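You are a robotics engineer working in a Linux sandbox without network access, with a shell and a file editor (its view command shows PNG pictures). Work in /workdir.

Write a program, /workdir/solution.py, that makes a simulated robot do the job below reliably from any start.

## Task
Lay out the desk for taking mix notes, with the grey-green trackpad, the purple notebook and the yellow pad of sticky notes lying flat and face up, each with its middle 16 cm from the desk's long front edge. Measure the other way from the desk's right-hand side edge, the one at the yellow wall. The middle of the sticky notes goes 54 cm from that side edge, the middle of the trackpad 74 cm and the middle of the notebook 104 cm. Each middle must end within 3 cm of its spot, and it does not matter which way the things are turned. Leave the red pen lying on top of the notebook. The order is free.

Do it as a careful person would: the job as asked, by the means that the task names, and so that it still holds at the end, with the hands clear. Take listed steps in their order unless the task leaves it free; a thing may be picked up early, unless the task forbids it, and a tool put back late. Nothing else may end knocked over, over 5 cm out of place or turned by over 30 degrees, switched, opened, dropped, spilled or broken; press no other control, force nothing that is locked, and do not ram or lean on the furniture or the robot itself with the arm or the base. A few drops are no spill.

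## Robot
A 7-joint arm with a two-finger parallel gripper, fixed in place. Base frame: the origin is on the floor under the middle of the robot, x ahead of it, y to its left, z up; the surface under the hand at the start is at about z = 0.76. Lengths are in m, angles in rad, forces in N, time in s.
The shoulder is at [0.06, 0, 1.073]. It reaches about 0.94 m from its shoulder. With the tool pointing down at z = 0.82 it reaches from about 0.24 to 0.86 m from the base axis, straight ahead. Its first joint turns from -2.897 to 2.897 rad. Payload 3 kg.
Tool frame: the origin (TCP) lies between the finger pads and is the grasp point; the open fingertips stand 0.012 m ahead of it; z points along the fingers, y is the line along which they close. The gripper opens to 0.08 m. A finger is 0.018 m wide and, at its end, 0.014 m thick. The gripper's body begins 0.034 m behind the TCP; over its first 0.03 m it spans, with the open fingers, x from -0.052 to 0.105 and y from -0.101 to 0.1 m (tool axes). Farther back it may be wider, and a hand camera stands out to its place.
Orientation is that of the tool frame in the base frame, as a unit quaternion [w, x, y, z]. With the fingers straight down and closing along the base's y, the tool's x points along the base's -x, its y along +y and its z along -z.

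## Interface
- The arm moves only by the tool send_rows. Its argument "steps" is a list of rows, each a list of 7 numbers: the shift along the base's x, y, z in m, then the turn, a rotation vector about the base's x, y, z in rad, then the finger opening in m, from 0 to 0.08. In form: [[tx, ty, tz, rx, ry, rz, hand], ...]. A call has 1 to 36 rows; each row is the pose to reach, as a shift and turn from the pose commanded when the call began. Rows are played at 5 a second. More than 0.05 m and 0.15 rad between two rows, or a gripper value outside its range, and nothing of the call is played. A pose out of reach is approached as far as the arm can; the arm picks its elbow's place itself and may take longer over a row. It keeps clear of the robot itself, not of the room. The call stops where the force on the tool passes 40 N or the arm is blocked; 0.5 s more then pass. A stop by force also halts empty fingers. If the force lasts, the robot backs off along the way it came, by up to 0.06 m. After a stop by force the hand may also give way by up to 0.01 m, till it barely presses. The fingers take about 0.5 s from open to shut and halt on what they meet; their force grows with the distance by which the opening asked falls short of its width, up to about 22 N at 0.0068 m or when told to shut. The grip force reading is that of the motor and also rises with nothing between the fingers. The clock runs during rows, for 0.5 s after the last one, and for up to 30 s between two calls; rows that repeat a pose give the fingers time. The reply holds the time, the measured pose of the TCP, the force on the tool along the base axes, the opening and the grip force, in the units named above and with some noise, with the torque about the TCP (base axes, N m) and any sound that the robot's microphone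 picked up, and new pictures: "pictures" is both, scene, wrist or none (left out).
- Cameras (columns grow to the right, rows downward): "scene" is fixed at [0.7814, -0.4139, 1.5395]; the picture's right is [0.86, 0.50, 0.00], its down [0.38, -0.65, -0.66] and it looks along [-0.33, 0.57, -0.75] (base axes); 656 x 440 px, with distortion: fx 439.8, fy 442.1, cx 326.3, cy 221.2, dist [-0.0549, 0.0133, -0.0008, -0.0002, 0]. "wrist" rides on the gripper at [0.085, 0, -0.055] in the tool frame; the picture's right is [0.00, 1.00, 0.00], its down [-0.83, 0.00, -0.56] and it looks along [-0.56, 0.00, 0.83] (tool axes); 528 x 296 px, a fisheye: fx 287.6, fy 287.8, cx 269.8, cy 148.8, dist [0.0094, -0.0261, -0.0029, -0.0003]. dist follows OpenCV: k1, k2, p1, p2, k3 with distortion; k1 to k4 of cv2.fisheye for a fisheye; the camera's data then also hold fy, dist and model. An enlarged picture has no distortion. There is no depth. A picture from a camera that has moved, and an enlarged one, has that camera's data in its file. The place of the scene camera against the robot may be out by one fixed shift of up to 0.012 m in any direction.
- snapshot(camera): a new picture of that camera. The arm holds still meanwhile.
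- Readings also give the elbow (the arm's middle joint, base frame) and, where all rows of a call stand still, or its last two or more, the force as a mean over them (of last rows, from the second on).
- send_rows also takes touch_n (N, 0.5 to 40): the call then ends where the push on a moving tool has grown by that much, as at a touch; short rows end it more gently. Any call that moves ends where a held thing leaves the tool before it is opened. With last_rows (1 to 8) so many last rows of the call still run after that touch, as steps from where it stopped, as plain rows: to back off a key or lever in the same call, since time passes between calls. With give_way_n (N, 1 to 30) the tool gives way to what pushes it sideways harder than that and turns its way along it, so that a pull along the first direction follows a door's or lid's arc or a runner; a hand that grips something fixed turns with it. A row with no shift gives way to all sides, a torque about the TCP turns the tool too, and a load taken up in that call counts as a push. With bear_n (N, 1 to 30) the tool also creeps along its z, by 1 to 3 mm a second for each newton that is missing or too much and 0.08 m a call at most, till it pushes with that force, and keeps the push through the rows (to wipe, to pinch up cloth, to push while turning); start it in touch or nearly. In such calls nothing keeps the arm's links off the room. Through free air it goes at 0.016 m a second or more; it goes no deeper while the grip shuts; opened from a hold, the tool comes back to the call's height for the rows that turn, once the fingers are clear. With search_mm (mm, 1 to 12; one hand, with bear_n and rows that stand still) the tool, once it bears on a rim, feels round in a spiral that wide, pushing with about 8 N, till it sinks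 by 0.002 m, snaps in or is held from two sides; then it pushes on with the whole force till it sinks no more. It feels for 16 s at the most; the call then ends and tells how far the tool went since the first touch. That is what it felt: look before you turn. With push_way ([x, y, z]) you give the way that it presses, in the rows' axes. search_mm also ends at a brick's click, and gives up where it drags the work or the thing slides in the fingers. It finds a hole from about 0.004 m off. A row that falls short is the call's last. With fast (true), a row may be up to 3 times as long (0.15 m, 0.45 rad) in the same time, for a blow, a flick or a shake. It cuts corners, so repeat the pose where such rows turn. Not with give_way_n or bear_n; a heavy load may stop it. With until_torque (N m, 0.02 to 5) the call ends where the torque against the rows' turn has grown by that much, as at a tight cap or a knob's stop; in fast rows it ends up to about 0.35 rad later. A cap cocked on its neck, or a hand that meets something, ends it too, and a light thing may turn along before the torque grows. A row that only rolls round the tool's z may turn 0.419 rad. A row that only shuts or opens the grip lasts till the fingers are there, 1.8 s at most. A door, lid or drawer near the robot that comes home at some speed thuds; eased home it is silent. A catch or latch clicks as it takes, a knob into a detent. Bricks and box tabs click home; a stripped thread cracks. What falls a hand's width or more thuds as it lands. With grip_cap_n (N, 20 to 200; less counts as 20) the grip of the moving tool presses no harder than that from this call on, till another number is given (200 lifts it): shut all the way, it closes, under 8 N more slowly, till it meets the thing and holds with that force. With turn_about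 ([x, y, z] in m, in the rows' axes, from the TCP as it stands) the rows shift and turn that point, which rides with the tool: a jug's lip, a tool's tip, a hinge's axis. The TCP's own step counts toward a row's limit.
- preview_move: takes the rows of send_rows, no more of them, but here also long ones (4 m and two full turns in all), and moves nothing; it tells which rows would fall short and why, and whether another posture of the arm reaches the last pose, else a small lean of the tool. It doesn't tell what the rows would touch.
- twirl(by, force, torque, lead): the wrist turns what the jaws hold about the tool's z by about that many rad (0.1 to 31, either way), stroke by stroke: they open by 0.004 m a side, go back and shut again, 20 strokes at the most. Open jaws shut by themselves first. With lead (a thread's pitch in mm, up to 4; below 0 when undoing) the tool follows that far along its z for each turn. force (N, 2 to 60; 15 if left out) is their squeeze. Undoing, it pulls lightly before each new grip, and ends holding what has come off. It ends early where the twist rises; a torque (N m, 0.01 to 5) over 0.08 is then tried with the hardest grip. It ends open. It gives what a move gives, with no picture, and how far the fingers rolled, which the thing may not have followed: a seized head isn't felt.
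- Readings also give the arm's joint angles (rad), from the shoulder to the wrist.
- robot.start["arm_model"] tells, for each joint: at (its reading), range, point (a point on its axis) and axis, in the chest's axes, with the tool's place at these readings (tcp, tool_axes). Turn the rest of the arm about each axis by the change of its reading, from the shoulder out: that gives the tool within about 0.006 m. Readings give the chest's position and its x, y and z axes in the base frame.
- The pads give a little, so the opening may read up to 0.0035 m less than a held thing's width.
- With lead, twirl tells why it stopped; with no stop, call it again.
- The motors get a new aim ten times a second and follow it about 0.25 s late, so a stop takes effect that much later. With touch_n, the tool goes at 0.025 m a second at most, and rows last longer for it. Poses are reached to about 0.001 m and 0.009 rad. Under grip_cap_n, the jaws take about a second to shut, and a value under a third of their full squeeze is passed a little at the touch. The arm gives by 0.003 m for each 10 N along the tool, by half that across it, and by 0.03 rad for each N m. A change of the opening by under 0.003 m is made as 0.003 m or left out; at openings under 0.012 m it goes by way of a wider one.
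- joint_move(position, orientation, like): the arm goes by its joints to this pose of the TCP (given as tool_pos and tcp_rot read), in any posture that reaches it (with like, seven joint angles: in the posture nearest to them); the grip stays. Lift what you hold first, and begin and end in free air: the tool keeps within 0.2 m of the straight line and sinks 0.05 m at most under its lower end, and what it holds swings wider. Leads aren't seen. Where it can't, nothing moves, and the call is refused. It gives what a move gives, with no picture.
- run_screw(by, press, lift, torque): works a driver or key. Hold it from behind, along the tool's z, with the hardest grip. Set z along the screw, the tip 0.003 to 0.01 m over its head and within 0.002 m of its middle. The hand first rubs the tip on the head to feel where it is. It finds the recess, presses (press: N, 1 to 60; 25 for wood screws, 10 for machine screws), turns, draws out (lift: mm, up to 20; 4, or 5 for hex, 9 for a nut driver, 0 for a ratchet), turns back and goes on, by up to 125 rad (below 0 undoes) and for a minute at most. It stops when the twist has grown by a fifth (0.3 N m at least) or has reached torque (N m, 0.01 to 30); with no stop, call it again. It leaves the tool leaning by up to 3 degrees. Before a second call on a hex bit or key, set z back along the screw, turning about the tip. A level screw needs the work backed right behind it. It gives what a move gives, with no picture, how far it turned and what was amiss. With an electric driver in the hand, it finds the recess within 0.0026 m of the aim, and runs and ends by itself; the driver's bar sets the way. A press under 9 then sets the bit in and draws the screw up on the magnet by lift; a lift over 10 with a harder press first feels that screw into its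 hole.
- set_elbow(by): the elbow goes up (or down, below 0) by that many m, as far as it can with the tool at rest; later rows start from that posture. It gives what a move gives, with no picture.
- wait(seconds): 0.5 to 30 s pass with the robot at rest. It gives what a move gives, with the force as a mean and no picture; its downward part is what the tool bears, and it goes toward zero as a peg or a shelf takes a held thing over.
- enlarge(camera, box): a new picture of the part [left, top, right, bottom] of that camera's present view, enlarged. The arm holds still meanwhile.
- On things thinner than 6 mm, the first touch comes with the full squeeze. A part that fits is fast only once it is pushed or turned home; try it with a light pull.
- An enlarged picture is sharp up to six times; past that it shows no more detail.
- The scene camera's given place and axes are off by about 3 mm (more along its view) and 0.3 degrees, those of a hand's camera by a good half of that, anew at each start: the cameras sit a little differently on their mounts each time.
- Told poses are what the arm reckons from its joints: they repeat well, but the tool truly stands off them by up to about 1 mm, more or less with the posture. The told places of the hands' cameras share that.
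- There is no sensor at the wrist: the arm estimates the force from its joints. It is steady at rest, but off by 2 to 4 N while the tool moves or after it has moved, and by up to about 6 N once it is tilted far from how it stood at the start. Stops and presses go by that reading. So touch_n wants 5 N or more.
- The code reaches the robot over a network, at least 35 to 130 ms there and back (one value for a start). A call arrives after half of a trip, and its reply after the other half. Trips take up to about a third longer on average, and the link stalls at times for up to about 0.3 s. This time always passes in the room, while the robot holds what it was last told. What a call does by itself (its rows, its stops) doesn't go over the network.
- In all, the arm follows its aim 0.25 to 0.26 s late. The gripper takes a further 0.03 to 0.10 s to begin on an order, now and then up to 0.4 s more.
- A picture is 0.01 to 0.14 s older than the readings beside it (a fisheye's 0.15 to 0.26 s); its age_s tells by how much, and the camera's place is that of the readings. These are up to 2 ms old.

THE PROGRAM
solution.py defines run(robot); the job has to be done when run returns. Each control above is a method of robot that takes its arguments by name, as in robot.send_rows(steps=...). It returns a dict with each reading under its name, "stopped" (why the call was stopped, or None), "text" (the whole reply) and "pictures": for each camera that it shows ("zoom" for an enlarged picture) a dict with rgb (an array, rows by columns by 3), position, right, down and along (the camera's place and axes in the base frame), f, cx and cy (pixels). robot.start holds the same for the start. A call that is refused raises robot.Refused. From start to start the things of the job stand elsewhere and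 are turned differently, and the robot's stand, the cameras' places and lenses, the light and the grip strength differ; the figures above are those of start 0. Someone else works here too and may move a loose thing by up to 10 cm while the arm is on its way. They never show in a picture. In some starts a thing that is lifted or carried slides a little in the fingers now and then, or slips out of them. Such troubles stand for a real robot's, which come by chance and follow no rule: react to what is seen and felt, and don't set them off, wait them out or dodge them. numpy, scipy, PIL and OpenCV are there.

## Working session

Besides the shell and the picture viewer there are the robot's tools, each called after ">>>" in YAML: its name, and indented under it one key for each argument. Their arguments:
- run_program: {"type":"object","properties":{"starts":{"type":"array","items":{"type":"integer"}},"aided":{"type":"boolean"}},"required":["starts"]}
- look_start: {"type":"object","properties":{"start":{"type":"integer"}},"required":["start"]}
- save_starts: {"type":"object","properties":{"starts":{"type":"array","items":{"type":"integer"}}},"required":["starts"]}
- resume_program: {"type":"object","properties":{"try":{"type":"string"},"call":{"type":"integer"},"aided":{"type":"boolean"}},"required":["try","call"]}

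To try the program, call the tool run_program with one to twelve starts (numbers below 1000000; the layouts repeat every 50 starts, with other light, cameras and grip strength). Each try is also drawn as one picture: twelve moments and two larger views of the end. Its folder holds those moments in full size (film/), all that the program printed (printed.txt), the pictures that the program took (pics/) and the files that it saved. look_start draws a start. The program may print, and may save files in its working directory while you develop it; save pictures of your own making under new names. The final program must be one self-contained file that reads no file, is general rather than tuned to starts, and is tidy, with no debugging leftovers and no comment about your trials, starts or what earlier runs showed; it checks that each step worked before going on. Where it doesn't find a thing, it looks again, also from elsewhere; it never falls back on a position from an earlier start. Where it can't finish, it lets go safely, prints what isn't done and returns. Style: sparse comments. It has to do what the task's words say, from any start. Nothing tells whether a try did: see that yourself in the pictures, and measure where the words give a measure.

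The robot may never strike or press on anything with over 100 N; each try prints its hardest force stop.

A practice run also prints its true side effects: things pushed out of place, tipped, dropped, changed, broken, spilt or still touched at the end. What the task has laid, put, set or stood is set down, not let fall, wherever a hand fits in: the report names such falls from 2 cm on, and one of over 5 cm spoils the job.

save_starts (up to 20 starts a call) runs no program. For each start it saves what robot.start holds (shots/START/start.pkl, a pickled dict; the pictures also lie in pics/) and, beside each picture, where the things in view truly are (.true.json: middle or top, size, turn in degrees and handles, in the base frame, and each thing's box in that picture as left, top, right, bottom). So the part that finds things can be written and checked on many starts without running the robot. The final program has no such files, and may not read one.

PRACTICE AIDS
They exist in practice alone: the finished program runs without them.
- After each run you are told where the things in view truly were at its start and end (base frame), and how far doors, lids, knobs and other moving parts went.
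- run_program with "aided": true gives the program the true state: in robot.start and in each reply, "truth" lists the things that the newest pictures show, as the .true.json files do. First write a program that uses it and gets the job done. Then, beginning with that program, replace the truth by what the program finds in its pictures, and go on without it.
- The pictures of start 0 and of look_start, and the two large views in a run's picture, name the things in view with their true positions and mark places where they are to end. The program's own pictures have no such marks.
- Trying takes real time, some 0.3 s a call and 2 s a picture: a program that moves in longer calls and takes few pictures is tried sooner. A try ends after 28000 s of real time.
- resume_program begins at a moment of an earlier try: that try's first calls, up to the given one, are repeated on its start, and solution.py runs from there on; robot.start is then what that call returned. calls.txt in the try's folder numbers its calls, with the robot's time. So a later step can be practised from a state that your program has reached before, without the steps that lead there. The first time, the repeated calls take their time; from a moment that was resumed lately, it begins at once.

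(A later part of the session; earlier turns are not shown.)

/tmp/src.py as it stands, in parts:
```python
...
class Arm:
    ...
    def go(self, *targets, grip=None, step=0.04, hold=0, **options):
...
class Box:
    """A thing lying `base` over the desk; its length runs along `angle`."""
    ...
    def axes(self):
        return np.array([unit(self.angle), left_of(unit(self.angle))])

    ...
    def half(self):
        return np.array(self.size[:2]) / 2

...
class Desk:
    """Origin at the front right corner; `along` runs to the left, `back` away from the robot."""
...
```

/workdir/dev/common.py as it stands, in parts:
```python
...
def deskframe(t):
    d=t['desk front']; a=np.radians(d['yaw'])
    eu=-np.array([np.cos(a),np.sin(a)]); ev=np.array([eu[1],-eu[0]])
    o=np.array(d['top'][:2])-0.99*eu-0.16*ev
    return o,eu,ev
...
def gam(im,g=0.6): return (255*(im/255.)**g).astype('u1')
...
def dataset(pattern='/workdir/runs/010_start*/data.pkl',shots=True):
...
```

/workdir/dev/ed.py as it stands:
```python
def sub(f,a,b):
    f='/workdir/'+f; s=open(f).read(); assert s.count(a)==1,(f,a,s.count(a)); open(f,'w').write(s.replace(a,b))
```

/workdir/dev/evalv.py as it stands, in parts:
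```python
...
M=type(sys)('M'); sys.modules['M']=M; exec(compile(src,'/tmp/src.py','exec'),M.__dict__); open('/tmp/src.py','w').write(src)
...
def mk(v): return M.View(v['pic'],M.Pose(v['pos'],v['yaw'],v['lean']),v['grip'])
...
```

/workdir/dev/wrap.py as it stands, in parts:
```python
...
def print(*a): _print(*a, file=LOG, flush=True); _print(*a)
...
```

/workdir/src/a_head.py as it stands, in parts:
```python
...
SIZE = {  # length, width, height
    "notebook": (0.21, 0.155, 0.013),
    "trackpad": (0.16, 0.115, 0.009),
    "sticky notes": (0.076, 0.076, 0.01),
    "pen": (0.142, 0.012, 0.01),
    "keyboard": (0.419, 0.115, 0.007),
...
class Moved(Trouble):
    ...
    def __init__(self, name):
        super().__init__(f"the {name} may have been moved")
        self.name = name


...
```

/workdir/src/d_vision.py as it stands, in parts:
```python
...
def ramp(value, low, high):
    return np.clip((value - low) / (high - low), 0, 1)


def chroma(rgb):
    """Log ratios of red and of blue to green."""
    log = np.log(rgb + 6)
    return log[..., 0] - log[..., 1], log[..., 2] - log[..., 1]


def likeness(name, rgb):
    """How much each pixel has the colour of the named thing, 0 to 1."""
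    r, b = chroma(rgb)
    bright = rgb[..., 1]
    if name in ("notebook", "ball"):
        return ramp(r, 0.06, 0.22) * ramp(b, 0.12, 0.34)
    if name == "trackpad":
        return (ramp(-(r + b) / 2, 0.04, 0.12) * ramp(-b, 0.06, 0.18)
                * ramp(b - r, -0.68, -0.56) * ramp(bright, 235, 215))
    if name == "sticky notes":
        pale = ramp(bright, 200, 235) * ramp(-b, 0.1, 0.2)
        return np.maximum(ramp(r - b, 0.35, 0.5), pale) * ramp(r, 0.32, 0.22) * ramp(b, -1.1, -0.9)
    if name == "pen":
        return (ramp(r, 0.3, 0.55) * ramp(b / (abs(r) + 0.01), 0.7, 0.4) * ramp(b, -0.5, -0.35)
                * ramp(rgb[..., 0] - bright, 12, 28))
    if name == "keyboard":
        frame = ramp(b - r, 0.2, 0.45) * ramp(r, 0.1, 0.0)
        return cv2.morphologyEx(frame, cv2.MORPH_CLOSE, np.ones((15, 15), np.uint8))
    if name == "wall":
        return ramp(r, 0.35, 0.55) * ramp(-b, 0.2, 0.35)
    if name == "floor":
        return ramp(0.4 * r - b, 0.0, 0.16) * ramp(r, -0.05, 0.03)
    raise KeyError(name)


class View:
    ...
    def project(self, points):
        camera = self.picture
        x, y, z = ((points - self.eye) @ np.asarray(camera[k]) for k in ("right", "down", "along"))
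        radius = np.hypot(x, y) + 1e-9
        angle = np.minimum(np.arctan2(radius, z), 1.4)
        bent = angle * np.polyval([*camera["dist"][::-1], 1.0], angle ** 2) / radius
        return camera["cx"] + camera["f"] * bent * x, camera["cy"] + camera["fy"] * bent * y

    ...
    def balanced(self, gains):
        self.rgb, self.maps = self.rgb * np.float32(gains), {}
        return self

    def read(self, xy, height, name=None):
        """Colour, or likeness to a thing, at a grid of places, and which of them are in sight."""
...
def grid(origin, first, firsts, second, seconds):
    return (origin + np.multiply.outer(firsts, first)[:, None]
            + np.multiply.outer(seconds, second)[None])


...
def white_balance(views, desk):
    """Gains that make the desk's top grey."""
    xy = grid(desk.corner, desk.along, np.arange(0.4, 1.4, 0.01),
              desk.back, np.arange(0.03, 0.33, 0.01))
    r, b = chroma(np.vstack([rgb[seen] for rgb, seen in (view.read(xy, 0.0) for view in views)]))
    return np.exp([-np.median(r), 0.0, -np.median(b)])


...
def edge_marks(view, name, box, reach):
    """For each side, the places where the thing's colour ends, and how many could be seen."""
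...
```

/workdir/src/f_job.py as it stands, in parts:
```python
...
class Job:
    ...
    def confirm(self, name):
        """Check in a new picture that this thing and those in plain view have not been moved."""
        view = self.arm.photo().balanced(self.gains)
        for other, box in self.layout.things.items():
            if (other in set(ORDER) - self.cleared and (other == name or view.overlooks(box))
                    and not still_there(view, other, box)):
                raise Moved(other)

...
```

```bash
cd /workdir && cat src/f_job.py; cat dev/wrap.py; cat dev/brief.py
```

```text
# ---------------------------------------------------------------- the job

class Job:
    def __init__(self, robot):
        self.arm = Arm(robot)
        self.layout = None
        self.gains = (1.0, 1.0, 1.0)
        self.checked = set()  # looked at since the last touch
        self.cleared = set()  # seemed to have moved, but had not
        self.slippery = set()  # stayed behind in a move
        self.pries = 0

    def view(self, target, distance, tilt=0.15, yaw=None):
        self.arm.go(self.arm.viewpoint(target, distance, tilt, yaw), grip=OPEN, hold=1)
        return self.arm.photo().balanced(self.gains)

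    def measure_desk(self):
        views, front = [], None
        for reach, bearings in ((0.56, (0.65, 0.0, -0.65)), (0.45, (-1.0, -0.3, 0.3, 1.0))):
            if front is None:
                views += [self.view(SHOULDER[:2] + reach * unit(b), 0.55, 0.25) for b in bearings]
                front = find_front_edge(views)
        if front is None:
            raise Trouble("the desk's front edge was not found")
        back, offset = front
        rough = Desk(back * offset, back)
        ends = [find_side_edge(views, rough)]
        for depth, distance in ((0.25, 0.55), (0.15, 0.45), (0.35, 0.6)):
            target = rough.point(-0.6 if ends[0] is None else ends[0] + 0.1, depth)
            ends.append(find_side_edge([self.view(target, distance, 0.6, heading(-rough.along))], rough))
            found = [end for end in ends if end is not None]
            if len(found) > 1 and np.diff(np.sort(found)).min() < 0.012:
                break
        if not found:
            raise Trouble("the desk's side edge was not found")
        desk = Desk(rough.point(np.median(found), 0.0), back)
        self.gains = white_balance(views, desk)
        return desk, [view.balanced(self.gains) for view in views]

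    def survey(self):
        desk, views = self.measure_desk()
        self.layout = Layout(desk)
        for u, v in ((0.8, 0.42), (1.0, 0.45), (0.7, 0.5)):
            views.append(self.view(desk.point(u, v), 0.42, 0.15, heading(desk.back)))
            self.layout.synth = find_synth(views[-1], desk)
            if self.layout.synth:
                break
        else:
            raise Trouble("the synthesiser's keys were not found")
        for name in SIZE:
            self.search(name, views)

    def spot(self, name, views, near=None):
        box = find_thing(views, name, self.layout.desk, self.layout.things, near)
        if box is not None:
            self.layout.things[name] = box
        return box is not None

    def search(self, name, views):
        """Look over the whole desk, from more and more places."""
        self.layout.things.pop(name, None)
        if views and self.spot(name, views):
            return
        for (v, distance, tilt), u in product(((0.2, 0.5, 0.15), (0.3, 0.4, 0.45)), (1.35, 1.05, 0.8, 0.55)):
            views.append(self.view(self.layout.desk.point(u, v), distance, tilt))
            if self.spot(name, views[-1:]) or self.spot(name, views):
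                return

    def look(self, name):
        """Measure a thing from close by, and then whatever else seems to have moved."""
        things, misses = self.layout.things, 0
        for _ in range(5):
            near = things[name].centre
            view = self.view(near, *((0.32, 0.15), (0.45, 0.3), (0.38, 0.0))[misses])
            if self.spot(name, [view], near):
                if misses != 1 and length(things[name].centre - near) < 0.06:
                    break
                misses = 0
            elif (misses := misses + 1) == 3:
                self.search(name, [])
                break
        self.checked.add(name)
        for other in list(things):
            if (other in set(things) - self.checked and view.overlooks(things[other])
                    and not still_there(view, other, things[other])):
                self.look(other)

    def plan(self, name):
        """The next move for this thing and how to make it, or None."""
        layout = self.layout
        if name not in layout.things or (name in ("pen", "trackpad") and layout.done(name)):
            return None
        if name == "pen":
            ways = [(layout.plan_pen, self.carry)] * ("notebook" in layout.things)
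        elif name == "trackpad":  # its top is a button, so only its edges are touched
            ways = [(lambda: layout.plan_push(name, layout.goal(name)), self.push)]
            ways += [(layout.plan_pry, self.pry)] * (self.pries < 2 and layout.miss(name) > 0.15)
        else:
            way = layout.way_home(name)
            ways = [(lambda: layout.plan_drag(name, way), self.drag),
                    (lambda: layout.plan_push(name, way[0]), self.push)] if way else []
            if name in self.slippery:
                ways.reverse()
        return next(((move, make) for planner, make in ways if (move := planner())), None)

    def work(self):
        self.survey()
        for _ in range(60):
            name, plan = next(((name, plan) for name in ORDER if (plan := self.plan(name))), (None, None))
            needed = ORDER if plan is None else ORDER[:2] if name in ORDER[:2] else (name,)
            stale = [n for n in needed if n in self.layout.things and n not in self.checked]
            if stale:
                self.look(stale[0])
            elif plan is None:
                return
            else:
                self.attempt(name, *plan)

    def confirm(self, name):
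        """Check in a new picture that this thing and those in plain view have not been moved."""
        view = self.arm.photo().balanced(self.gains)
        for other, box in self.layout.things.items():
            if (other in set(ORDER) - self.cleared and (other == name or view.overlooks(box))
                    and not still_there(view, other, box)):
                raise Moved(other)

    def attempt(self, name, move, make):
        things = self.layout.things
        self.checked.clear()
        try:
            for height, step in ((HOVER, 0.04), (0.024, 0.02)):
                if not self.arm.go(move.poses[0].shifted(z=height), grip=move.grip, step=step, hold=1):
                    raise Trouble("the hand could not get over it")
                self.confirm(name)
            make(name, move)
        except Trouble as trouble:
            print(f"{name.capitalize()}: {trouble}.")
            self.withdraw()
            suspect = trouble.name if isinstance(trouble, Moved) else name
            if length(self.displacement(suspect)) < 0.004 and isinstance(trouble, Moved):
                self.cleared.add(suspect)
            return
        self.cleared.clear()
        self.withdraw()
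        travel = (move.poses[-1].pos - move.poses[0].pos)[:2]
        for moved in self.layout.load(name):
            things[moved] = replace(things[moved], centre=things[moved].centre + travel)
        if self.displacement(name) @ travel < -0.4 * travel @ travel:
            self.slippery.add(name)

    def displacement(self, name):
        """Look at a thing; tells how far it lies from where it was thought to be."""
        expected = self.layout.things[name]
        self.look(name)
        return self.layout.things.get(name, expected).centre - expected.centre

    def lower(self, pose, force):
        """Come down slowly; tells how far above the pose the hand was held up."""
        if self.arm.go(pose.shifted(z=0.006), step=0.004, touch_n=8):
            self.arm.go(pose, step=0.0012, hold=1, touch_n=force)
        return self.arm.reply["tool_pos"][2] - pose.pos[2]

    def withdraw(self):
        rise = DESK_Z + TIP + HOVER - self.arm.pose.pos[2]
        if rise > 0.02:
            self.arm.go(*(self.arm.pose.shifted(z=z) for z in (0.004, 0.01, 0.02, rise)),
                        step=0.025, hold=2)
            # bearing on a thing shifts the commanded pose by an amount that is not told
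            self.arm.pose = replace(self.arm.pose, pos=np.array(self.arm.reply["tool_pos"], float))

    def drag(self, name, move):
        if not 0.001 < self.lower(move.poses[0], 18) < PRESS + 0.003:
            raise Trouble("the fingers did not meet its top")
        self.confirm(name)
        # the fingertips grip little better than the desk, so a heavy thing needs a firm press
        press = {"bear_n": (18 if name == "notebook" else 10) + 5 * (name in self.slippery),
                 "push_way": [0, 0, -1]}
        if not (self.arm.go(self.arm.pose, hold=5, **press)
                and self.arm.go(*move.poses[1:], step=0.01, hold=1, **press)):
            raise Trouble("the slide was stopped")

    def push(self, name, move, step=0.005, skim=0.001):
        # feel for the desk, so that the fingers run just over it and meet the edge low down
        rise = self.lower(move.poses[0].shifted(z=-0.002), 12) - 0.002
        if rise > 0.003:
            raise Trouble("the fingers met something beside it")
        poses = [pose.shifted(z=rise + skim) for pose in move.poses]
        self.arm.go(poses[0], hold=1)
        self.confirm(name)
        through = self.arm.go(*poses[1:], step=step, hold=1, touch_n=18)
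        self.arm.go(self.arm.pose.shifted(move.off, 0.004), step=0.002, hold=1)
        if not through:
            raise Trouble("the push was stopped")

    def pry(self, name, move):
        self.push(name, move, step=0.002, skim=0.0004)
        self.pries += 1

    def holding(self):
        return 0.004 < self.arm.reply["grip_width"] < 0.017

    def carry(self, name, move):
        pick, *way, place = move.poses
        if self.lower(pick, 8) > 0.003:
            raise Trouble("the fingers met something beside it")
        self.confirm(name)
        try:
            self.arm.go(self.arm.pose, grip=0.0, hold=2)
            if not (self.holding() and self.arm.go(way[0], step=0.01, hold=1) and self.holding()):
                raise Trouble("it was not caught")
            if not (self.arm.go(*way[1:], step=0.02, hold=1) and self.holding()):
                raise Trouble("it did not arrive in the fingers")
            view = self.arm.photo().balanced(self.gains)
            if not still_there(view, "notebook", self.layout.things["notebook"]):
                self.arm.go(*way[-2::-1], step=0.02)
                self.lower(pick, 8)
                raise Trouble("put back, as the notebook has moved")
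            self.lower(place, 8)
        except Trouble:
            if self.holding():
                self.lower(self.arm.pose.shifted(z=pick.pos[2] - self.arm.pose.pos[2]), 8)
            self.layout.things[name].centre = self.arm.pose.pos[:2]
            raise
        finally:
            self.arm.go(self.arm.pose, grip=move.grip, hold=2)

    def unfinished(self):
        return [name for name in ORDER if not (self.layout and self.layout.done(name, GOOD))]


def run(robot):
    job = Job(robot)
    try:
        job.work()
    except (Trouble, robot.Refused) as trouble:
        print(f"Stopped: {trouble}.")
        job.withdraw()
    left = job.unfinished()
    print(f"Not in place: {', '.join(left)}." if left else "The desk is laid out.")

# ---- development logging
import pickle, time, traceback
np.set_printoptions(precision=3, suppress=True, linewidth=200)
LOG = open('log.txt', 'w'); VIEWS = []; T = {}; TAG = ['survey']
_print = print
def print(*a): _print(*a, file=LOG, flush=True); _print(*a)
def log(*a): _print(*a, file=LOG, flush=True)
def upd(r):
    for t in r.get('truth', []):
        if not t['name'].endswith('key') or t['name'] == 'keypad enter key': T[t['name']] = t
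def photo(self):
    r = self.robot.snapshot(camera='wrist'); upd(r)
    VIEWS.append(dict(tag=TAG[0], pic=r['pictures']['wrist'], pos=self.pose.pos, yaw=self.pose.yaw, lean=self.pose.lean, grip=self.grip, truth=dict(T)))
    return View(r['pictures']['wrist'], self.pose, self.grip)
Arm.photo = photo
_play = Arm.play
def play(self, poses, grip, **o):
    ok = _play(self, poses, grip, **o); r = self.reply
    if not ok or r.get('heard') or 'heard' in r['text']:
        log('   !!', TAG[0], 't', r['clock'], 'z', round(r['tool_pos'][2] - 0.7725, 4), r['stopped'], r.get('heard', ''), r['wrist_force'], [v for k, v in r.items() if k.startswith('out of')])
    elif o.get('touch_n') == 18 and len(poses) > 3 and abs(poses[0].pos[2] - poses[-1].pos[2]) < 1e-5: log('   pushed', r['wrist_force'], ((r['tool_pos'] - poses[-1].pos) * 1000).round(1))
    return ok
Arm.play = play
_spot = Job.spot
def spot(self, name, views, near=None):
    ok = _spot(self, name, views, near); d = self.layout.desk
    if not ok: log(f'  spot {name} v{len(VIEWS)-1} FAILED {DEBUG[name]:.2f}'); return ok
    b = self.layout.things[name]; e = ''
    if name in T:
        per = {'pen': 360, 'sticky notes': 90}.get(name, 180)
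        e = 'err %s %.0f' % (((b.centre - T[name]['centre'][:2]) @ np.array([d.along, d.back]).T * 1000).round(), wrap(np.degrees(b.angle) - T[name]['yaw'] - 90 * (name == 'notebook'), per))
    log(f'  spot {name} v{len(VIEWS)-1} {d.measure(b.centre)} {np.degrees(wrap(b.angle-heading(d.along),np.pi)):.0f} s{DEBUG[name]:.2f}', e)
    return ok
Job.spot = spot
_look = Job.look
def look(self, name): TAG[0] = name; return _look(self, name)
Job.look = look
_attempt = Job.attempt
def attempt(self, name, move, make):
    TAG[0] = 'hover ' + name; P = move.poses; d = self.layout.desk
    log(f'{make.__name__} {name} t{self.arm.reply["clock"]:.0f} {d.measure(P[0].pos[:2])}-{len(P)}->{d.measure(P[-1].pos[:2])} g{move.grip} lean{length(P[0].lean):.2f} yaw{wrap(P[0].yaw-heading(d.back)):.2f}')
    return _attempt(self, name, move, make)
Job.attempt = attempt
_confirm = Job.confirm
def confirm(self, name):
    try: _confirm(self, name)
    except Moved as m: log('MOVED?', m.name, f'v{len(VIEWS)-1} z{self.arm.pose.pos[2]-0.7725:.3f} true shift', length(self.layout.things[m.name].centre - T[m.name]['centre'][:2]) if m.name in T else ''); raise
Job.confirm = confirm
_lower = Job.lower
def lower(self, pose, force):
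    h = _lower(self, pose, force); log(f'   lower {h*1000:.1f} F{self.arm.reply["wrist_force"]} w{self.arm.reply["grip_width"]}'); return h
Job.lower = lower
_drag = Job.drag
def drag(self, name, move):
    _drag(self, name, move); log(f'   dragged F{self.arm.reply["wrist_force"]} off{((self.arm.reply["tool_pos"]-move.poses[-1].pos)*1000).round(1)}')
Job.drag = drag
_withdraw = Job.withdraw
def withdraw(self):
    p = self.arm.pose.pos[:2]; _withdraw(self)
    if length(self.arm.pose.pos[:2] - p) > 0.0015 or abs(self.arm.pose.pos[2] - 0.8525) > 0.0015: log('   resync', ((self.arm.pose.pos - [*p, 0.8525]) * 1000).round(1))
Job.withdraw = withdraw
_survey = Job.survey
def survey(self):
    _survey(self); d = self.layout.desk; e = ''
    if 'desk front' in T:
        t = T['desk front']; eu = -unit(np.radians(t['yaw'])); ev = -left_of(eu); o = np.array(t['top'][:2]) - 0.99 * eu - 0.16 * ev
        e = [((d.point(u, 0.16) - o - u * eu - 0.16 * ev) @ np.array([eu, ev]).T * 1000).round() for u in (0.54, 1.04)]
    log('desk', d.corner, d.back, 'err', e, 'synth', round(d.measure(self.layout.synth.centre)[1] - 0.2, 4), 'views', len(VIEWS))
Job.survey = survey
_run = run
def run(robot):
    upd(robot.start)
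    try: _run(robot)
    except Exception: log(traceback.format_exc()); raise
    finally: pickle.dump(dict(views=VIEWS), open('data.pkl', 'wb'))
import sys,glob,re,os,pickle
import numpy as np
sys.path.insert(0,'/workdir/dev')
from common import *
n=sys.argv[1] if len(sys.argv)>1 else sorted(os.listdir('/workdir/runs'))[-1][:3]
for d in sorted(glob.glob(f'/workdir/runs/{n}_*'),key=lambda d:int(d.split('start')[1])):
    L=open(d+'/log.txt').read().split('\n'); moves=[]; odd=[]; low={}; kb=[]
    for l in L:
        w=l.split()
        if not w: continue
        if w[0] in('drag','push','pry','carry'): moves.append(w[0][:2]+':'+w[1][:2]); t=l
        elif w[0]=='spot':
            if 'FAILED' in l: odd.append(l.strip()); continue
            sc=float(re.search(r' s(\d\.\d+)',l)[1]); low[w[1][:2]]=min(low.get(w[1][:2],9),sc)
            if w[1]=='keyboard': kb.append(re.search(r'\[(.*?)\] (\S+)',l).groups())
            m=re.search(r'err \[(.*?)\] (\S+)',l)
            if m and (max(abs(float(x)) for x in m[1].split())>8 or abs(float(m[2]))>6): odd.append(l.strip())
        elif w[0] in('lower','dragged','resync','pushed'): pass
        elif w[0]=='desk':
            if max([abs(float(x)) for x in re.findall(r'-?\d+\.',l.split('err')[1].split('synth')[0])]+[0])>5 or int(w[-1])>6: odd.append(l)
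        else: odd.append(l.strip()[:150])
    print('==',d.split('/')[-1],' '.join(moves),low,'kb',kb[:1],kb[-1:])
    for o in odd[:14]: print('     ',o)
```

```bash
cd /workdir && python3 dev/brief.py 024; cat dev/still.py; cat dev/common.py; ls runs | tail -20; cat dev/ed.py
```

```text
== 024_start14 dr:no dr:no ca:pe dr:st pu:tr pu:tr pu:tr {'no': 0.9, 'tr': 0.93, 'st': 1.22, 'pe': 1.27, 'ke': 0.81, 'ba': 1.05} kb [('1.026 0.422', '1')] [('1.021 0.423', '1')]
      desk [ 0.361 -0.613] [1.    0.001] err [array([7., 1.]), array([7., 1.])] synth 0.482 views 5
      MOVED? notebook v9 z0.034 true shift 0.08863566248663803
      Notebook: the notebook may have been moved.
      The desk is laid out.
== 024_start16 dr:no dr:no ca:pe dr:st pr:tr pu:tr pu:tr pu:tr pu:tr pu:tr {'no': 0.85, 'tr': 1.12, 'st': 0.62, 'pe': 1.19, 'ke': 0.69, 'ba': 1.04} kb [('1.024 0.423', '1')] [('1.044 0.426', '-1')]
      desk [ 0.361 -0.561] [1.    0.005] err [array([ 9., -2.]), array([ 9., -4.])] synth 0.483 views 5
      MOVED? notebook v8 z0.035 true shift 0.07224787531043624
      Notebook: the notebook may have been moved.
      MOVED? trackpad v39 z0.002 true shift 0.006353749708256623
      Trackpad: the trackpad may have been moved.
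      The desk is laid out.
== 024_start17 dr:no dr:no ca:pe dr:st pr:tr pr:tr pu:tr pu:tr pu:tr pu:tr pu:tr {'no': 0.85, 'tr': 1.09, 'st': 1.2, 'pe': 1.25, 'ke': 0.82, 'ba': 1.01} kb [('1.025 0.422', '1')] [('1.052 0.424', '-1')]
      spot notebook v4 [1.118 0.16 ] 90 s1.22 err [-9.  1.] -0
      MOVED? notebook v9 z0.010 true shift 0.008696431747838813
      Notebook: the notebook may have been moved.
      MOVED? trackpad v30 z0.001 true shift 0.003057875315346551
      Trackpad: the trackpad may have been moved.
      MOVED? trackpad v43 z0.002 true shift 0.003890060472410026
      Trackpad: the trackpad may have been moved.
      The desk is laid out.
== 024_start19 dr:no ca:pe dr:no dr:st pr:tr pr:tr pu:tr pu:tr pu:tr pu:tr pu:tr pu:tr {'no': 0.88, 'tr': 1.07, 'st': 1.18, 'pe': 1.19, 'ke': 0.88, 'ba': 0.98} kb [('1.035 0.423', '1')] [('1.059 0.424', '-1')]
      MOVED? trackpad v33 z0.003 true shift 0.0026415395504414243
      Trackpad: the trackpad may have been moved.
      MOVED? trackpad v42 z0.004 true shift 0.0029692094261353484
      Trackpad: the trackpad may have been moved.
      MOVED? trackpad v50 z0.003 true shift 0.0022066284909689773
      Trackpad: the trackpad may have been moved.
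      The desk is laid out.
from evalv import *
import re
res=collections.defaultdict(list)
rng=np.random.default_rng(0)
for f in sorted(glob.glob('/workdir/runs/01[5-9]_start*/data.pkl')+glob.glob('/workdir/runs/0[2-9]*_start*/data.pkl')):
    vs=dataset(f,shots=False); t=vs[0]['truth']; o,eu,ev=deskframe(t); desk=M.Desk(o,ev)
    g=M.white_balance([mk(v) for v in vs[:3]],desk)
    for v in vs:
        if v['tag']=='survey': continue
        W=mk(v).balanced(g); t=v['truth']
        for n in M.ORDER:
            if n not in t: continue
            b=M.Box(np.array(t[n]['centre'][:2]),np.radians(t[n]['yaw']+90*(n=='notebook')),M.SIZE[n],0.013*(n=='pen' and t[n]['centre'][2]>0.772))
            if n=='notebook': b.centre=b.centre-0.004*eu
            bb=M.Box(b.centre-M.PEN_OFFSET*M.unit(b.angle),b.angle,M.PEN_BARREL,b.base) if n=='pen' else b
            c=np.array([(len(m),s) for m,s in M.edge_marks(W,n,bb,0.008)]).reshape(2,2,2).sum(1)
            if c[:,1].max()<25: continue
            el=np.degrees(np.arctan2(W.eye[2]-0.76,M.length(W.eye[:2]-b.centre)))
            sh=M.replace(b,centre=b.centre+0.035*M.unit(rng.uniform(0,7)))
            res[n,v['tag'].startswith('hover')].append((el,M.still_there(W,n,b),M.still_there(W,n,sh),v['s'],v['i'],c.tolist()))
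for k,r in sorted(res.items()):
    a=np.array([x[:3] for x in r],float); out=''
    for lo,hi in((0,30),(30,45),(45,60),(60,91)):
        m=(a[:,0]>=lo)&(a[:,0]<hi); out+=f' | {lo}: n{m.sum()} false{int((1-a[m,1]).sum())} missed{int(a[m,2].sum())}'
    print(k,out); print('    ',[(x[3],x[4],round(x[0]),x[5]) for x in r if not x[1]][:5])
import pickle,json,sys,os,glob
import numpy as np, cv2
def starts(): return sorted(int(os.path.basename(d)) for d in glob.glob('/workdir/shots/*'))
def load(s):
    st=pickle.load(open(f'/workdir/shots/{s}/start.pkl','rb'))
    t={}
    for c in('wrist','scene'):
        for th in json.load(open(f'/workdir/shots/{s}/pics/000_{c}.true.json'))['things']:
            t[th['name']]=th
    return st,t
def deskframe(t):
    d=t['desk front']; a=np.radians(d['yaw'])
    eu=-np.array([np.cos(a),np.sin(a)]); ev=np.array([eu[1],-eu[0]])
    o=np.array(d['top'][:2])-0.99*eu-0.16*ev
    return o,eu,ev
def project(c,P):
    P=np.asarray(P,float)
    d=P-np.asarray(c['position'])
    x,y,z=d@np.asarray(c['right']),d@np.asarray(c['down']),d@np.asarray(c['along'])
    k=c.get('dist'); fy=c.get('fy',c['f'])
    if c.get('model')=='fisheye':
        r=np.hypot(x,y)+1e-12; t=np.arctan2(r,z)
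        td=t*(1+k[0]*t**2+k[1]*t**4+k[2]*t**6+k[3]*t**8)
        a,b=x/r*td,y/r*td; ok=t<1.25
    else:
        ok=z>1e-3; z=np.where(ok,z,1); a,b=x/z,y/z
        if k is not None:
            r2=a*a+b*b; ok=ok&(r2<1.6); g=1+k[0]*r2+k[1]*r2**2+k[4]*r2**3
            a,b=a*g+2*k[2]*a*b+k[3]*(r2+2*a*a),b*g+k[2]*(r2+2*b*b)+2*k[3]*a*b
    return np.where(ok,c['f']*a+c['cx'],-1e4),np.where(ok,fy*b+c['cy'],-1e4)
def loadpic(p):
    c=json.load(open(p+'.json')); c['rgb']=cv2.imread(p+'.png')[...,::-1].copy(); return c
def ortho(c,x0,x1,y0,y1,z,res):
    xs=np.arange(x1,x0,-res); ys=np.arange(y1,y0,-res)
    X,Y=np.meshgrid(xs,ys,indexing='ij')
    u,v=project(c,np.stack([X,Y,np.full_like(X,z)],-1))
    return cv2.remap(c['rgb'],u.astype('f4'),v.astype('f4'),cv2.INTER_CUBIC)
def gam(im,g=0.6): return (255*(im/255.)**g).astype('u1')
def grid(im,x1,y1,res,step=0.01):
    im=im.copy()
    for i in np.arange(0,im.shape[0],step/res):
        cv2.line(im,(0,int(i)),(8,int(i)),(255,255,0),1); cv2.putText(im,f'{x1-i*res:.2f}',(10,int(i)+4),0,0.35,(255,255,0))
    for j in np.arange(0,im.shape[1],step/res):
        cv2.line(im,(int(j),0),(int(j),8),(255,255,0),1); cv2.putText(im,f'{y1-j*res:.2f}',(int(j)-10,20),0,0.35,(255,255,0))
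    return im
def dataset(pattern='/workdir/runs/010_start*/data.pkl',shots=True):
    out=[]
    for f in sorted(glob.glob(pattern)):
        s=int(f.split('start')[-1].split('/')[0])
        for i,v in enumerate(pickle.load(open(f,'rb'))['views']):
            t=dict(load(s%50)[1]); t.update(v['truth']); v['truth']=t; v['s']=s; v['i']=i; out.append(v)
    if shots:
        for s in starts():
            st,t=load(s); out.append(dict(tag='start',pic=st['pictures']['wrist'],pos=np.array(st['tool_pos']),yaw=0.,lean=np.zeros(2),grip=0.08,truth=t,s=s,i=-1))
    return out
018_start60
019_start1
019_start11
019_start3
019_start5
019_start60
019_start7
020_start3
021_start12
021_start13
021_start14
021_start15
021_start3
021_start7
022_start14
023_start14
024_start14
024_start16
024_start17
024_start19
def sub(f,a,b):
    f='/workdir/'+f; s=open(f).read(); assert s.count(a)==1,(f,a,s.count(a)); open(f,'w').write(s.replace(a,b))
```

```bash
cd /workdir/dev && cat evalv.py | head -30; cat > low.py <<'E'
from evalv import *
ims=[]
for s,i in ((16,39),(17,9),(17,30),(17,43),(19,33),(19,42)):
    vs=dataset(f'/workdir/runs/024_start{s}/data.pkl',shots=False); v=vs[i]; t=v['truth']
    o,eu,ev=deskframe(t); desk=M.Desk(o,ev); g=M.white_balance([mk(x) for x in vs[:3]],desk)
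    W=mk(v).balanced(g); n='notebook' if i==9 else 'trackpad'
    b=M.Box(np.array(t[n]['centre'][:2]),np.radians(t[n]['yaw']+90*(n=='notebook')),M.SIZE[n])
    im=gam(v['pic']['rgb']).copy()
    em=M.edge_marks(W,n,b,0.008)
    print(s,i,[(len(m),sn) for m,sn in em], W.eye[2]-.76)
    C=b.centre+np.array([[1,1],[1,-1],[-1,-1],[-1,1],[1,1]])*b.half@b.axes
    P=np.vstack([np.linspace(C[k],C[k+1],20) for k in range(4)])
    x,y=W.project(np.c_[P,np.full(len(P),.76+b.top)])
    for a,c in zip(x,y): cv2.circle(im,(int(a),int(c)),1,(255,0,0),-1)
    im[W.clear==0]//=2
    ims.append(im)
cv2.imwrite('/workdir/pics/low.png',np.vstack([np.hstack(ims[i:i+2]) for i in (0,2,4)])[...,::-1])
E
python3 low.py
```

```text
import os; os.environ['OMP_NUM_THREADS']=os.environ['OPENBLAS_NUM_THREADS']='1'
from common import *
import collections,time
src=''.join(open(f).read() for f in sorted(glob.glob('/workdir/src/*.py')))
M=type(sys)('M'); sys.modules['M']=M; exec(compile(src,'/tmp/src.py','exec'),M.__dict__); open('/tmp/src.py','w').write(src)
np.set_printoptions(precision=1,suppress=True,linewidth=200)
def mk(v): return M.View(v['pic'],M.Pose(v['pos'],v['yaw'],v['lean']),v['grip'])
def err(box,t,n,desk):
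    if box is None: return None
    e=(box.centre-t[n]['centre'][:2])@np.array([desk.along,desk.back]).T*1000
    per={'pen':360,'sticky notes':90,'ball':90}.get(n,180)
    a=np.degrees(box.angle)-t[n]['yaw']-(90 if n=='notebook' else 0)
    return np.r_[e,(a+per/2)%per-per/2]
def addkb(t):
    o,eu,ev=deskframe(t); t['keyboard']=dict(centre=o+1.028*eu+0.425*ev,yaw=t['desk front']['yaw'])
    t['ball']=dict(centre=o+0.575*eu+0.393*ev,yaw=t['desk front']['yaw'])
if __name__=='__main__':
  D=dataset(shots=False); by=collections.defaultdict(list)
  for v in D: by[v['s']].append(v)
  for s,vs in by.items():
    t=vs[0]['truth']; o,eu,ev=deskframe(t); desk=M.Desk(o,ev); addkb(t)
    V=[mk(v) for v in vs]; t0=time.time()
    out=f'{s}: '
    n,d=M.find_front_edge(V[:3]); out+=f'front {np.array([(d-(o+u*eu)@n)*1000 for u in (0.54,1.04)])} '
    rough=M.Desk(n*d,n); f=lambda x: None if x is None else round(1000*desk.measure(rough.point(x,0.16))[0],1)
    out+=f' side {f(M.find_side_edge(V[:3],rough))} {f(M.find_side_edge(V[3:4],rough))} {time.time()-t0:.1f}s'
    g=M.white_balance(V[:3],desk); V=[W.balanced(g) for W in V]
    sy=M.find_synth(V[4],desk); print(out,'synth',sy and round(desk.measure(sy.centre)[1]-0.2,4))
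    for n in('notebook','trackpad','sticky notes','pen','keyboard','ball'):
        out=f'   {n:13s}'; t0=time.time()
16 39 [(0, 33), (21, 21), (56, 66), (0, 0)] 0.05130000000000001
17 9 [(16, 16), (0, 11), (0, 50), (134, 134)] 0.07899999999999996
17 30 [(93, 99), (0, 0), (11, 109), (0, 0)] 0.06730000000000003
17 43 [(0, 30), (14, 14), (60, 71), (0, 0)] 0.051100000000000034
19 33 [(55, 99), (0, 0), (27, 112), (0, 0)] 0.06909999999999994
19 42 [(0, 10), (0, 33), (75, 96), (0, 0)] 0.03820000000000001
```

View /workdir/pics/low.png

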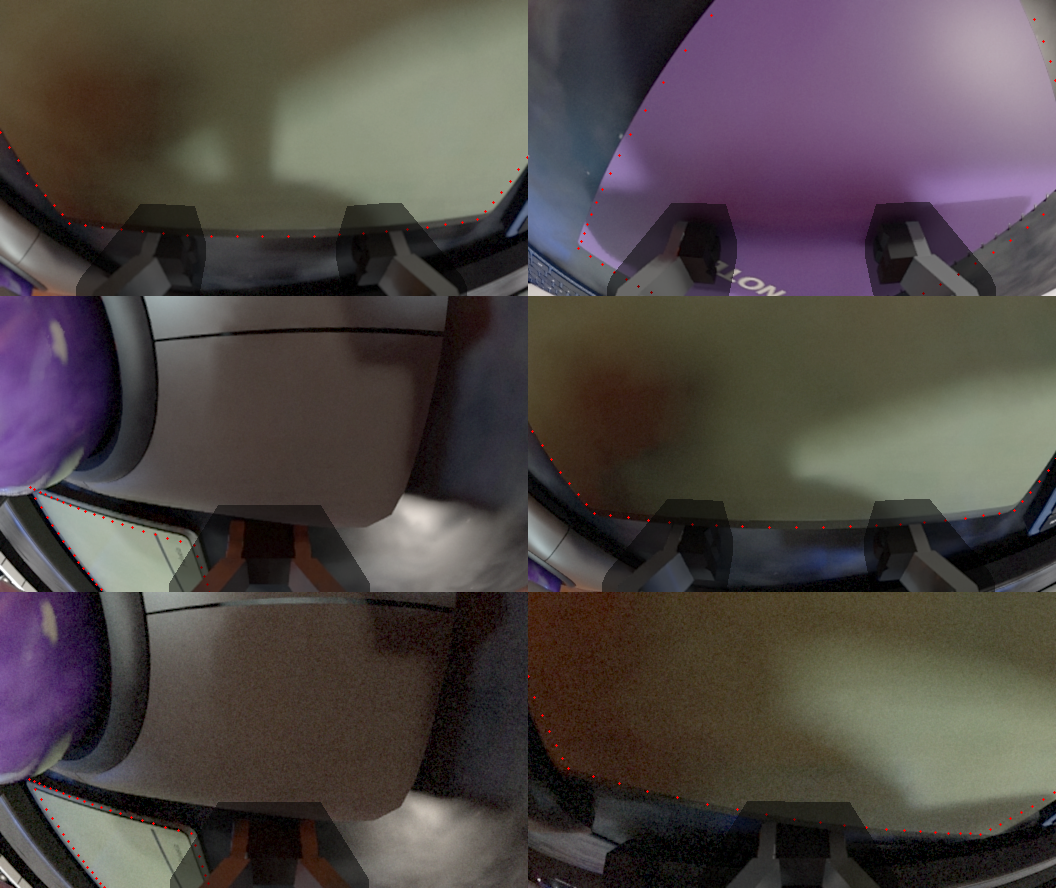

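```bash
cd /workdir/dev && python3 - <<'E'
from ed import sub
sub('src/f_job.py','''        self.arm.go(poses[0], hold=1)
        self.confirm(name)
''','''        self.arm.go(poses[0], hold=1)
''')
sub('src/a_head.py','f"the {name} may have been moved"','f"the {name} is not where it was seen"')
E
grep -n "sticky" ../runs/024_start16/log.txt; grep -h "spot sticky" ../runs/0{15,17,18,19,21,24}_*/log.txt | grep -o " s[0-9.]* " | sort | uniq -c | head -12
```

```text
3:  spot sticky notes v4 [0.587 0.23 ] -20 s0.62 err [ 1. -6.] -2
26:  spot sticky notes v22 [0.588 0.233] -18 s1.29 err [ 2. -3.] 0
27:drag sticky notes t95 [0.588 0.233]-2->[0.538 0.157] g0.02 lean0.00 yaw0.05
31:  spot sticky notes v26 [0.537 0.157] -18 s1.29 err [ 2. -2.] 0
64:  spot sticky notes v56 [0.537 0.157] 72 s1.26 err [ 2. -2.] -0
      1  s0.62 
      1  s1.04 
      1  s1.12 
      1  s1.13 
      4  s1.15 
      1  s1.16 
      2  s1.17 
      2  s1.18 
      1  s1.19 
      5  s1.20 
      7  s1.21 
      4  s1.22 
```

```bash
cd /workdir/dev && cat > st.py <<'E'
from evalv import *
vs=dataset('/workdir/runs/024_start16/data.pkl',shots=False); t=vs[0]['truth']
o,eu,ev=deskframe(t); desk=M.Desk(o,ev); g=M.white_balance([mk(x) for x in vs[:3]],desk)
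rows=[]
for v in vs[:5]:
    W=mk(v).balanced(g); L=M.likeness('sticky notes',W.rgb)
    rows.append(np.hstack([v['pic']['rgb'],np.dstack([L*255]*3).astype('u1')]))
cv2.imwrite('/workdir/pics/st.png',np.vstack(rows[1:])[...,::-1])
E
python3 st.py
```

```text
(no output)
```

View /workdir/pics/st.png

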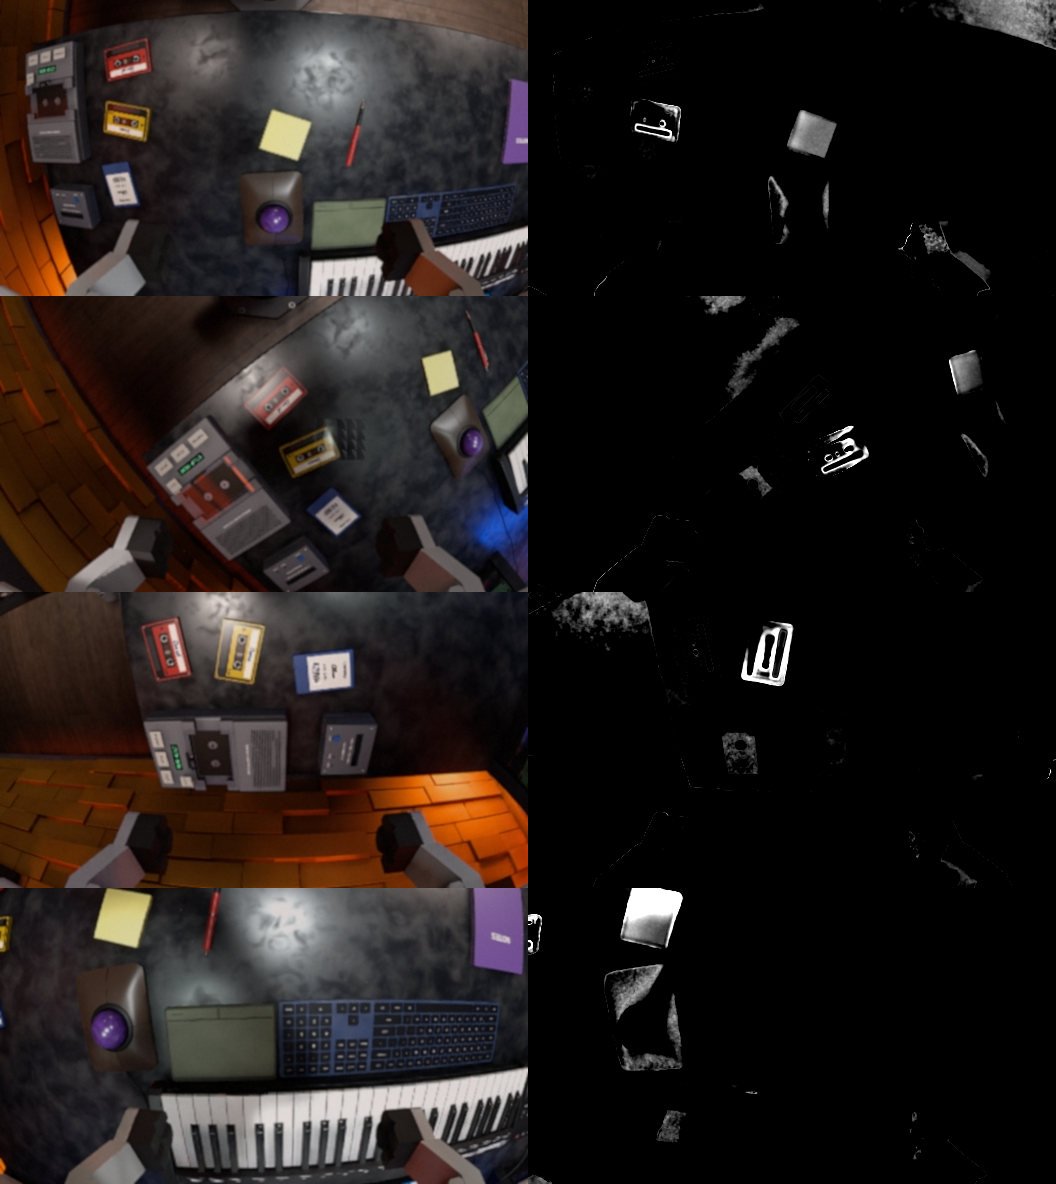

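```bash
cd /workdir/dev && cat > col.py <<'E'
from evalv import *
import sys
name=sys.argv[1]
rows=[]
for f in sorted(glob.glob('/workdir/runs/010_start*/data.pkl')+glob.glob('/workdir/runs/01[5-9]_start*/data.pkl')+glob.glob('/workdir/runs/0[2-9]*_start*/data.pkl')):
    vs=dataset(f,shots=False); t=vs[0]['truth']; o,eu,ev=deskframe(t); desk=M.Desk(o,ev)
    g=M.white_balance([mk(v) for v in vs[:3]],desk)
    for v in vs:
        if v['tag'].startswith('hover') or name not in v['truth']: continue
        t=v['truth'][name]; b=M.Box(np.array(t['centre'][:2]),np.radians(t['yaw']+90*(name=='notebook')),M.SIZE[name])
        W=mk(v).balanced(g)
        s=np.linspace(-.7,.7,9); xy=M.grid(b.centre,b.axes[0],s*b.half[0],b.axes[1],s*b.half[1])
        rgb,seen=W.read(xy,b.top)
        if seen.mean()<.8: continue
        L=W.read(xy,b.top,name)[0]
        r,bb=M.chroma(rgb[seen]); rows.append((v['s'],v['i'],np.median(r),np.median(bb),np.median(rgb[seen][:,1]),L[seen].mean()))
a=np.array(rows); np.save('/tmp/col.npy',a)
np.set_printoptions(precision=2,suppress=True)
print(len(a)); print(np.percentile(np.c_[a[:,2:],a[:,2]-a[:,3]],[0,1,5,25,50,75,95,99,100],axis=0))
print(a[np.argsort(a[:,5])[:25]])
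E
python3 col.py "sticky notes"
```

```text
372
[[ -0.02  -0.71 108.64   0.35   0.31]
 [ -0.    -0.67 119.87   0.8    0.37]
 [  0.02  -0.63 136.26   1.     0.47]
 [  0.05  -0.58 166.28   1.     0.58]
 [  0.07  -0.56 196.5    1.     0.62]
 [  0.1   -0.53 217.84   1.     0.67]
 [  0.14  -0.44 254.41   1.     0.75]
 [  0.17  -0.33 254.8    1.     0.82]
 [  0.2   -0.27 254.83   1.     0.88]]
[[ 16.     2.     0.03  -0.37 200.29   0.35]
 [ 16.     1.     0.03  -0.37 215.47   0.49]
 [ 16.     0.     0.03  -0.41 220.86   0.69]
 [ 16.     4.     0.04  -0.44 207.11   0.75]
 [ 16.    11.     0.04  -0.44 210.54   0.82]
 [ 16.    16.     0.04  -0.44 215.92   0.82]
 [ 16.     6.     0.04  -0.45 215.95   0.86]
 [ 15.    19.     0.13  -0.59 121.72   0.98]
 [  7.     0.     0.04  -0.34 254.72   0.98]
 [  7.    11.     0.04  -0.31 254.78   0.99]
 [ 13.     2.     0.04  -0.46 216.21   0.99]
 [  7.     9.     0.04  -0.37 254.8    0.99]
 [  7.    13.     0.04  -0.42 254.76   0.99]
 [  7.     8.     0.04  -0.32 254.75   0.99]
 [  2.    45.     0.18  -0.66 152.3    1.  ]
 [ 15.    21.     0.16  -0.62 113.79   1.  ]
 [  2.    29.     0.18  -0.65 144.08   1.  ]
 [  6.     5.     0.12  -0.62 152.86   1.  ]
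 [  7.     0.     0.04  -0.34 254.81   1.  ]
 [ 18.     1.     0.01  -0.55 202.52   1.  ]
 [ 20.    20.     0.14  -0.6  130.12   1.  ]
 [ 11.     5.     0.2   -0.61 115.35   1.  ]
 [  3.     7.    -0.01  -0.5  250.29   1.  ]
 [  3.     7.    -0.01  -0.51 250.88   1.  ]
 [  8.     2.     0.06  -0.53 239.92   1.  ]]
```

```bash
cd /workdir/dev && python3 - <<'E'
from ed import sub
sub('src/d_vision.py','''        pale = ramp(bright, 200, 235) * ramp(-b, 0.1, 0.2)
        return np.maximum(ramp(r - b, 0.35, 0.5), pale) * ramp(r, 0.32, 0.22) * ramp(b, -1.1, -0.9)
''','''        yellow = r - b + 0.26 * ramp(bright, 140, 240)  # bright light washes the colour out
        return ramp(yellow, 0.35, 0.5) * ramp(r, 0.32, 0.22) * ramp(b, -1.1, -0.9)
''')
E
(python3 col.py "sticky notes" | head -18) & (python3 col.py trackpad | head -22 > /tmp/a) & (python3 col.py notebook | head -22 >/tmp/b); wait; cat /tmp/a /tmp/b; sed -n 30,60p evalv.py; nproc
```

```text
372
[[ -0.02  -0.71 108.64   0.98   0.31]
 [ -0.    -0.67 119.87   1.     0.37]
 [  0.02  -0.63 136.26   1.     0.47]
 [  0.05  -0.58 166.28   1.     0.58]
 [  0.07  -0.56 196.5    1.     0.62]
 [  0.1   -0.53 217.84   1.     0.67]
 [  0.14  -0.44 254.41   1.     0.75]
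 [  0.17  -0.33 254.8    1.     0.82]
 [  0.2   -0.27 254.83   1.     0.88]]
[[ 15.    19.     0.13  -0.59 121.72   0.98]
 [  2.    45.     0.18  -0.66 152.3    1.  ]
 [ 15.    21.     0.16  -0.62 113.79   1.  ]
 [  2.    29.     0.18  -0.65 144.08   1.  ]
 [  6.     5.     0.12  -0.62 152.86   1.  ]
 [ 20.    20.     0.14  -0.6  130.12   1.  ]
 [ 11.     5.     0.2   -0.61 115.35   1.  ]
 [ 16.    26.     0.12  -0.58 144.56   1.  ]
488
[[ -0.12  -0.37  36.43   0.68   0.07]
 [ -0.11  -0.35  38.47   0.78   0.1 ]
 [ -0.09  -0.33  45.98   0.92   0.14]
 [ -0.07  -0.29  69.43   0.98   0.18]
 [ -0.05  -0.26  88.03   1.     0.2 ]
 [ -0.03  -0.23 109.17   1.     0.23]
 [  0.02  -0.2  131.62   1.     0.34]
 [  0.07  -0.17 148.87   1.     0.41]
 [  0.11  -0.16 153.45   1.     0.48]]
[[ 13.     5.    -0.04  -0.16 122.4    0.68]
 [  4.     5.    -0.03  -0.17 126.96   0.74]
 [ 14.     4.    -0.03  -0.17 120.15   0.76]
 [ 14.     4.    -0.03  -0.17 118.34   0.76]
 [ 23.     4.    -0.08  -0.16  77.27   0.76]
 [ 15.     4.    -0.04  -0.17 100.21   0.78]
 [ 15.    22.    -0.02  -0.22  58.12   0.81]
 [ 11.     4.    -0.03  -0.22  86.09   0.81]
 [ 11.     5.    -0.03  -0.22  95.13   0.82]
 [ 13.    17.    -0.03  -0.19  78.64   0.82]
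 [ 23.     4.    -0.08  -0.17  80.14   0.82]
 [ 15.     7.     0.01  -0.25  45.68   0.86]
364
[[  0.17   0.16  22.31   0.27  -0.23]
 [  0.19   0.23  25.12   0.47  -0.21]
 [  0.22   0.29  33.53   0.62  -0.2 ]
 [  0.28   0.37  49.6    0.72  -0.16]
 [  0.34   0.45  63.03   0.83  -0.11]
 [  0.39   0.53  80.     0.95  -0.07]
 [  0.51   0.6  109.06   1.    -0.02]
 [  0.56   0.62 126.62   1.     0.07]
 [  0.6    0.65 137.88   1.     0.12]]
[[ 18.    24.     0.17   0.16 128.85   0.27]
 [ 18.    20.     0.17   0.16 115.68   0.28]
 [ 12.    24.     0.17   0.2  107.09   0.37]
 [  3.    25.     0.19   0.23 108.5    0.47]
 [  3.    30.     0.19   0.24 124.91   0.47]
 [  5.    24.     0.2    0.22 107.69   0.47]
 [ 59.    28.     0.19   0.26 111.18   0.55]
 [  8.    34.     0.26   0.29  67.89   0.57]
 [  1.    29.     0.23   0.3   71.81   0.57]
 [  1.    28.     0.23   0.3   68.54   0.58]
 [  8.    35.     0.27   0.31  54.57   0.58]
 [  1.    12.     0.23   0.3   73.59   0.58]
        out=f'   {n:13s}'; t0=time.time()
        b=M.find_thing(V[:3],n,desk,{}); out+=f' survey {err(b,t,n,desk)} {M.DEBUG[n]:.2f} {time.time()-t0:.1f}s'
        for v,W in zip(vs,V):
            if v['tag']==n or (n in('keyboard','trackpad','ball') and v['tag']=='gear'):
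                b=M.find_thing([W],n,desk,{},np.array(t[n]['centre'][:2])); out+=f' | {err(b,t,n,desk)} {M.DEBUG[n]:.2f}'
        print(out)
2
```

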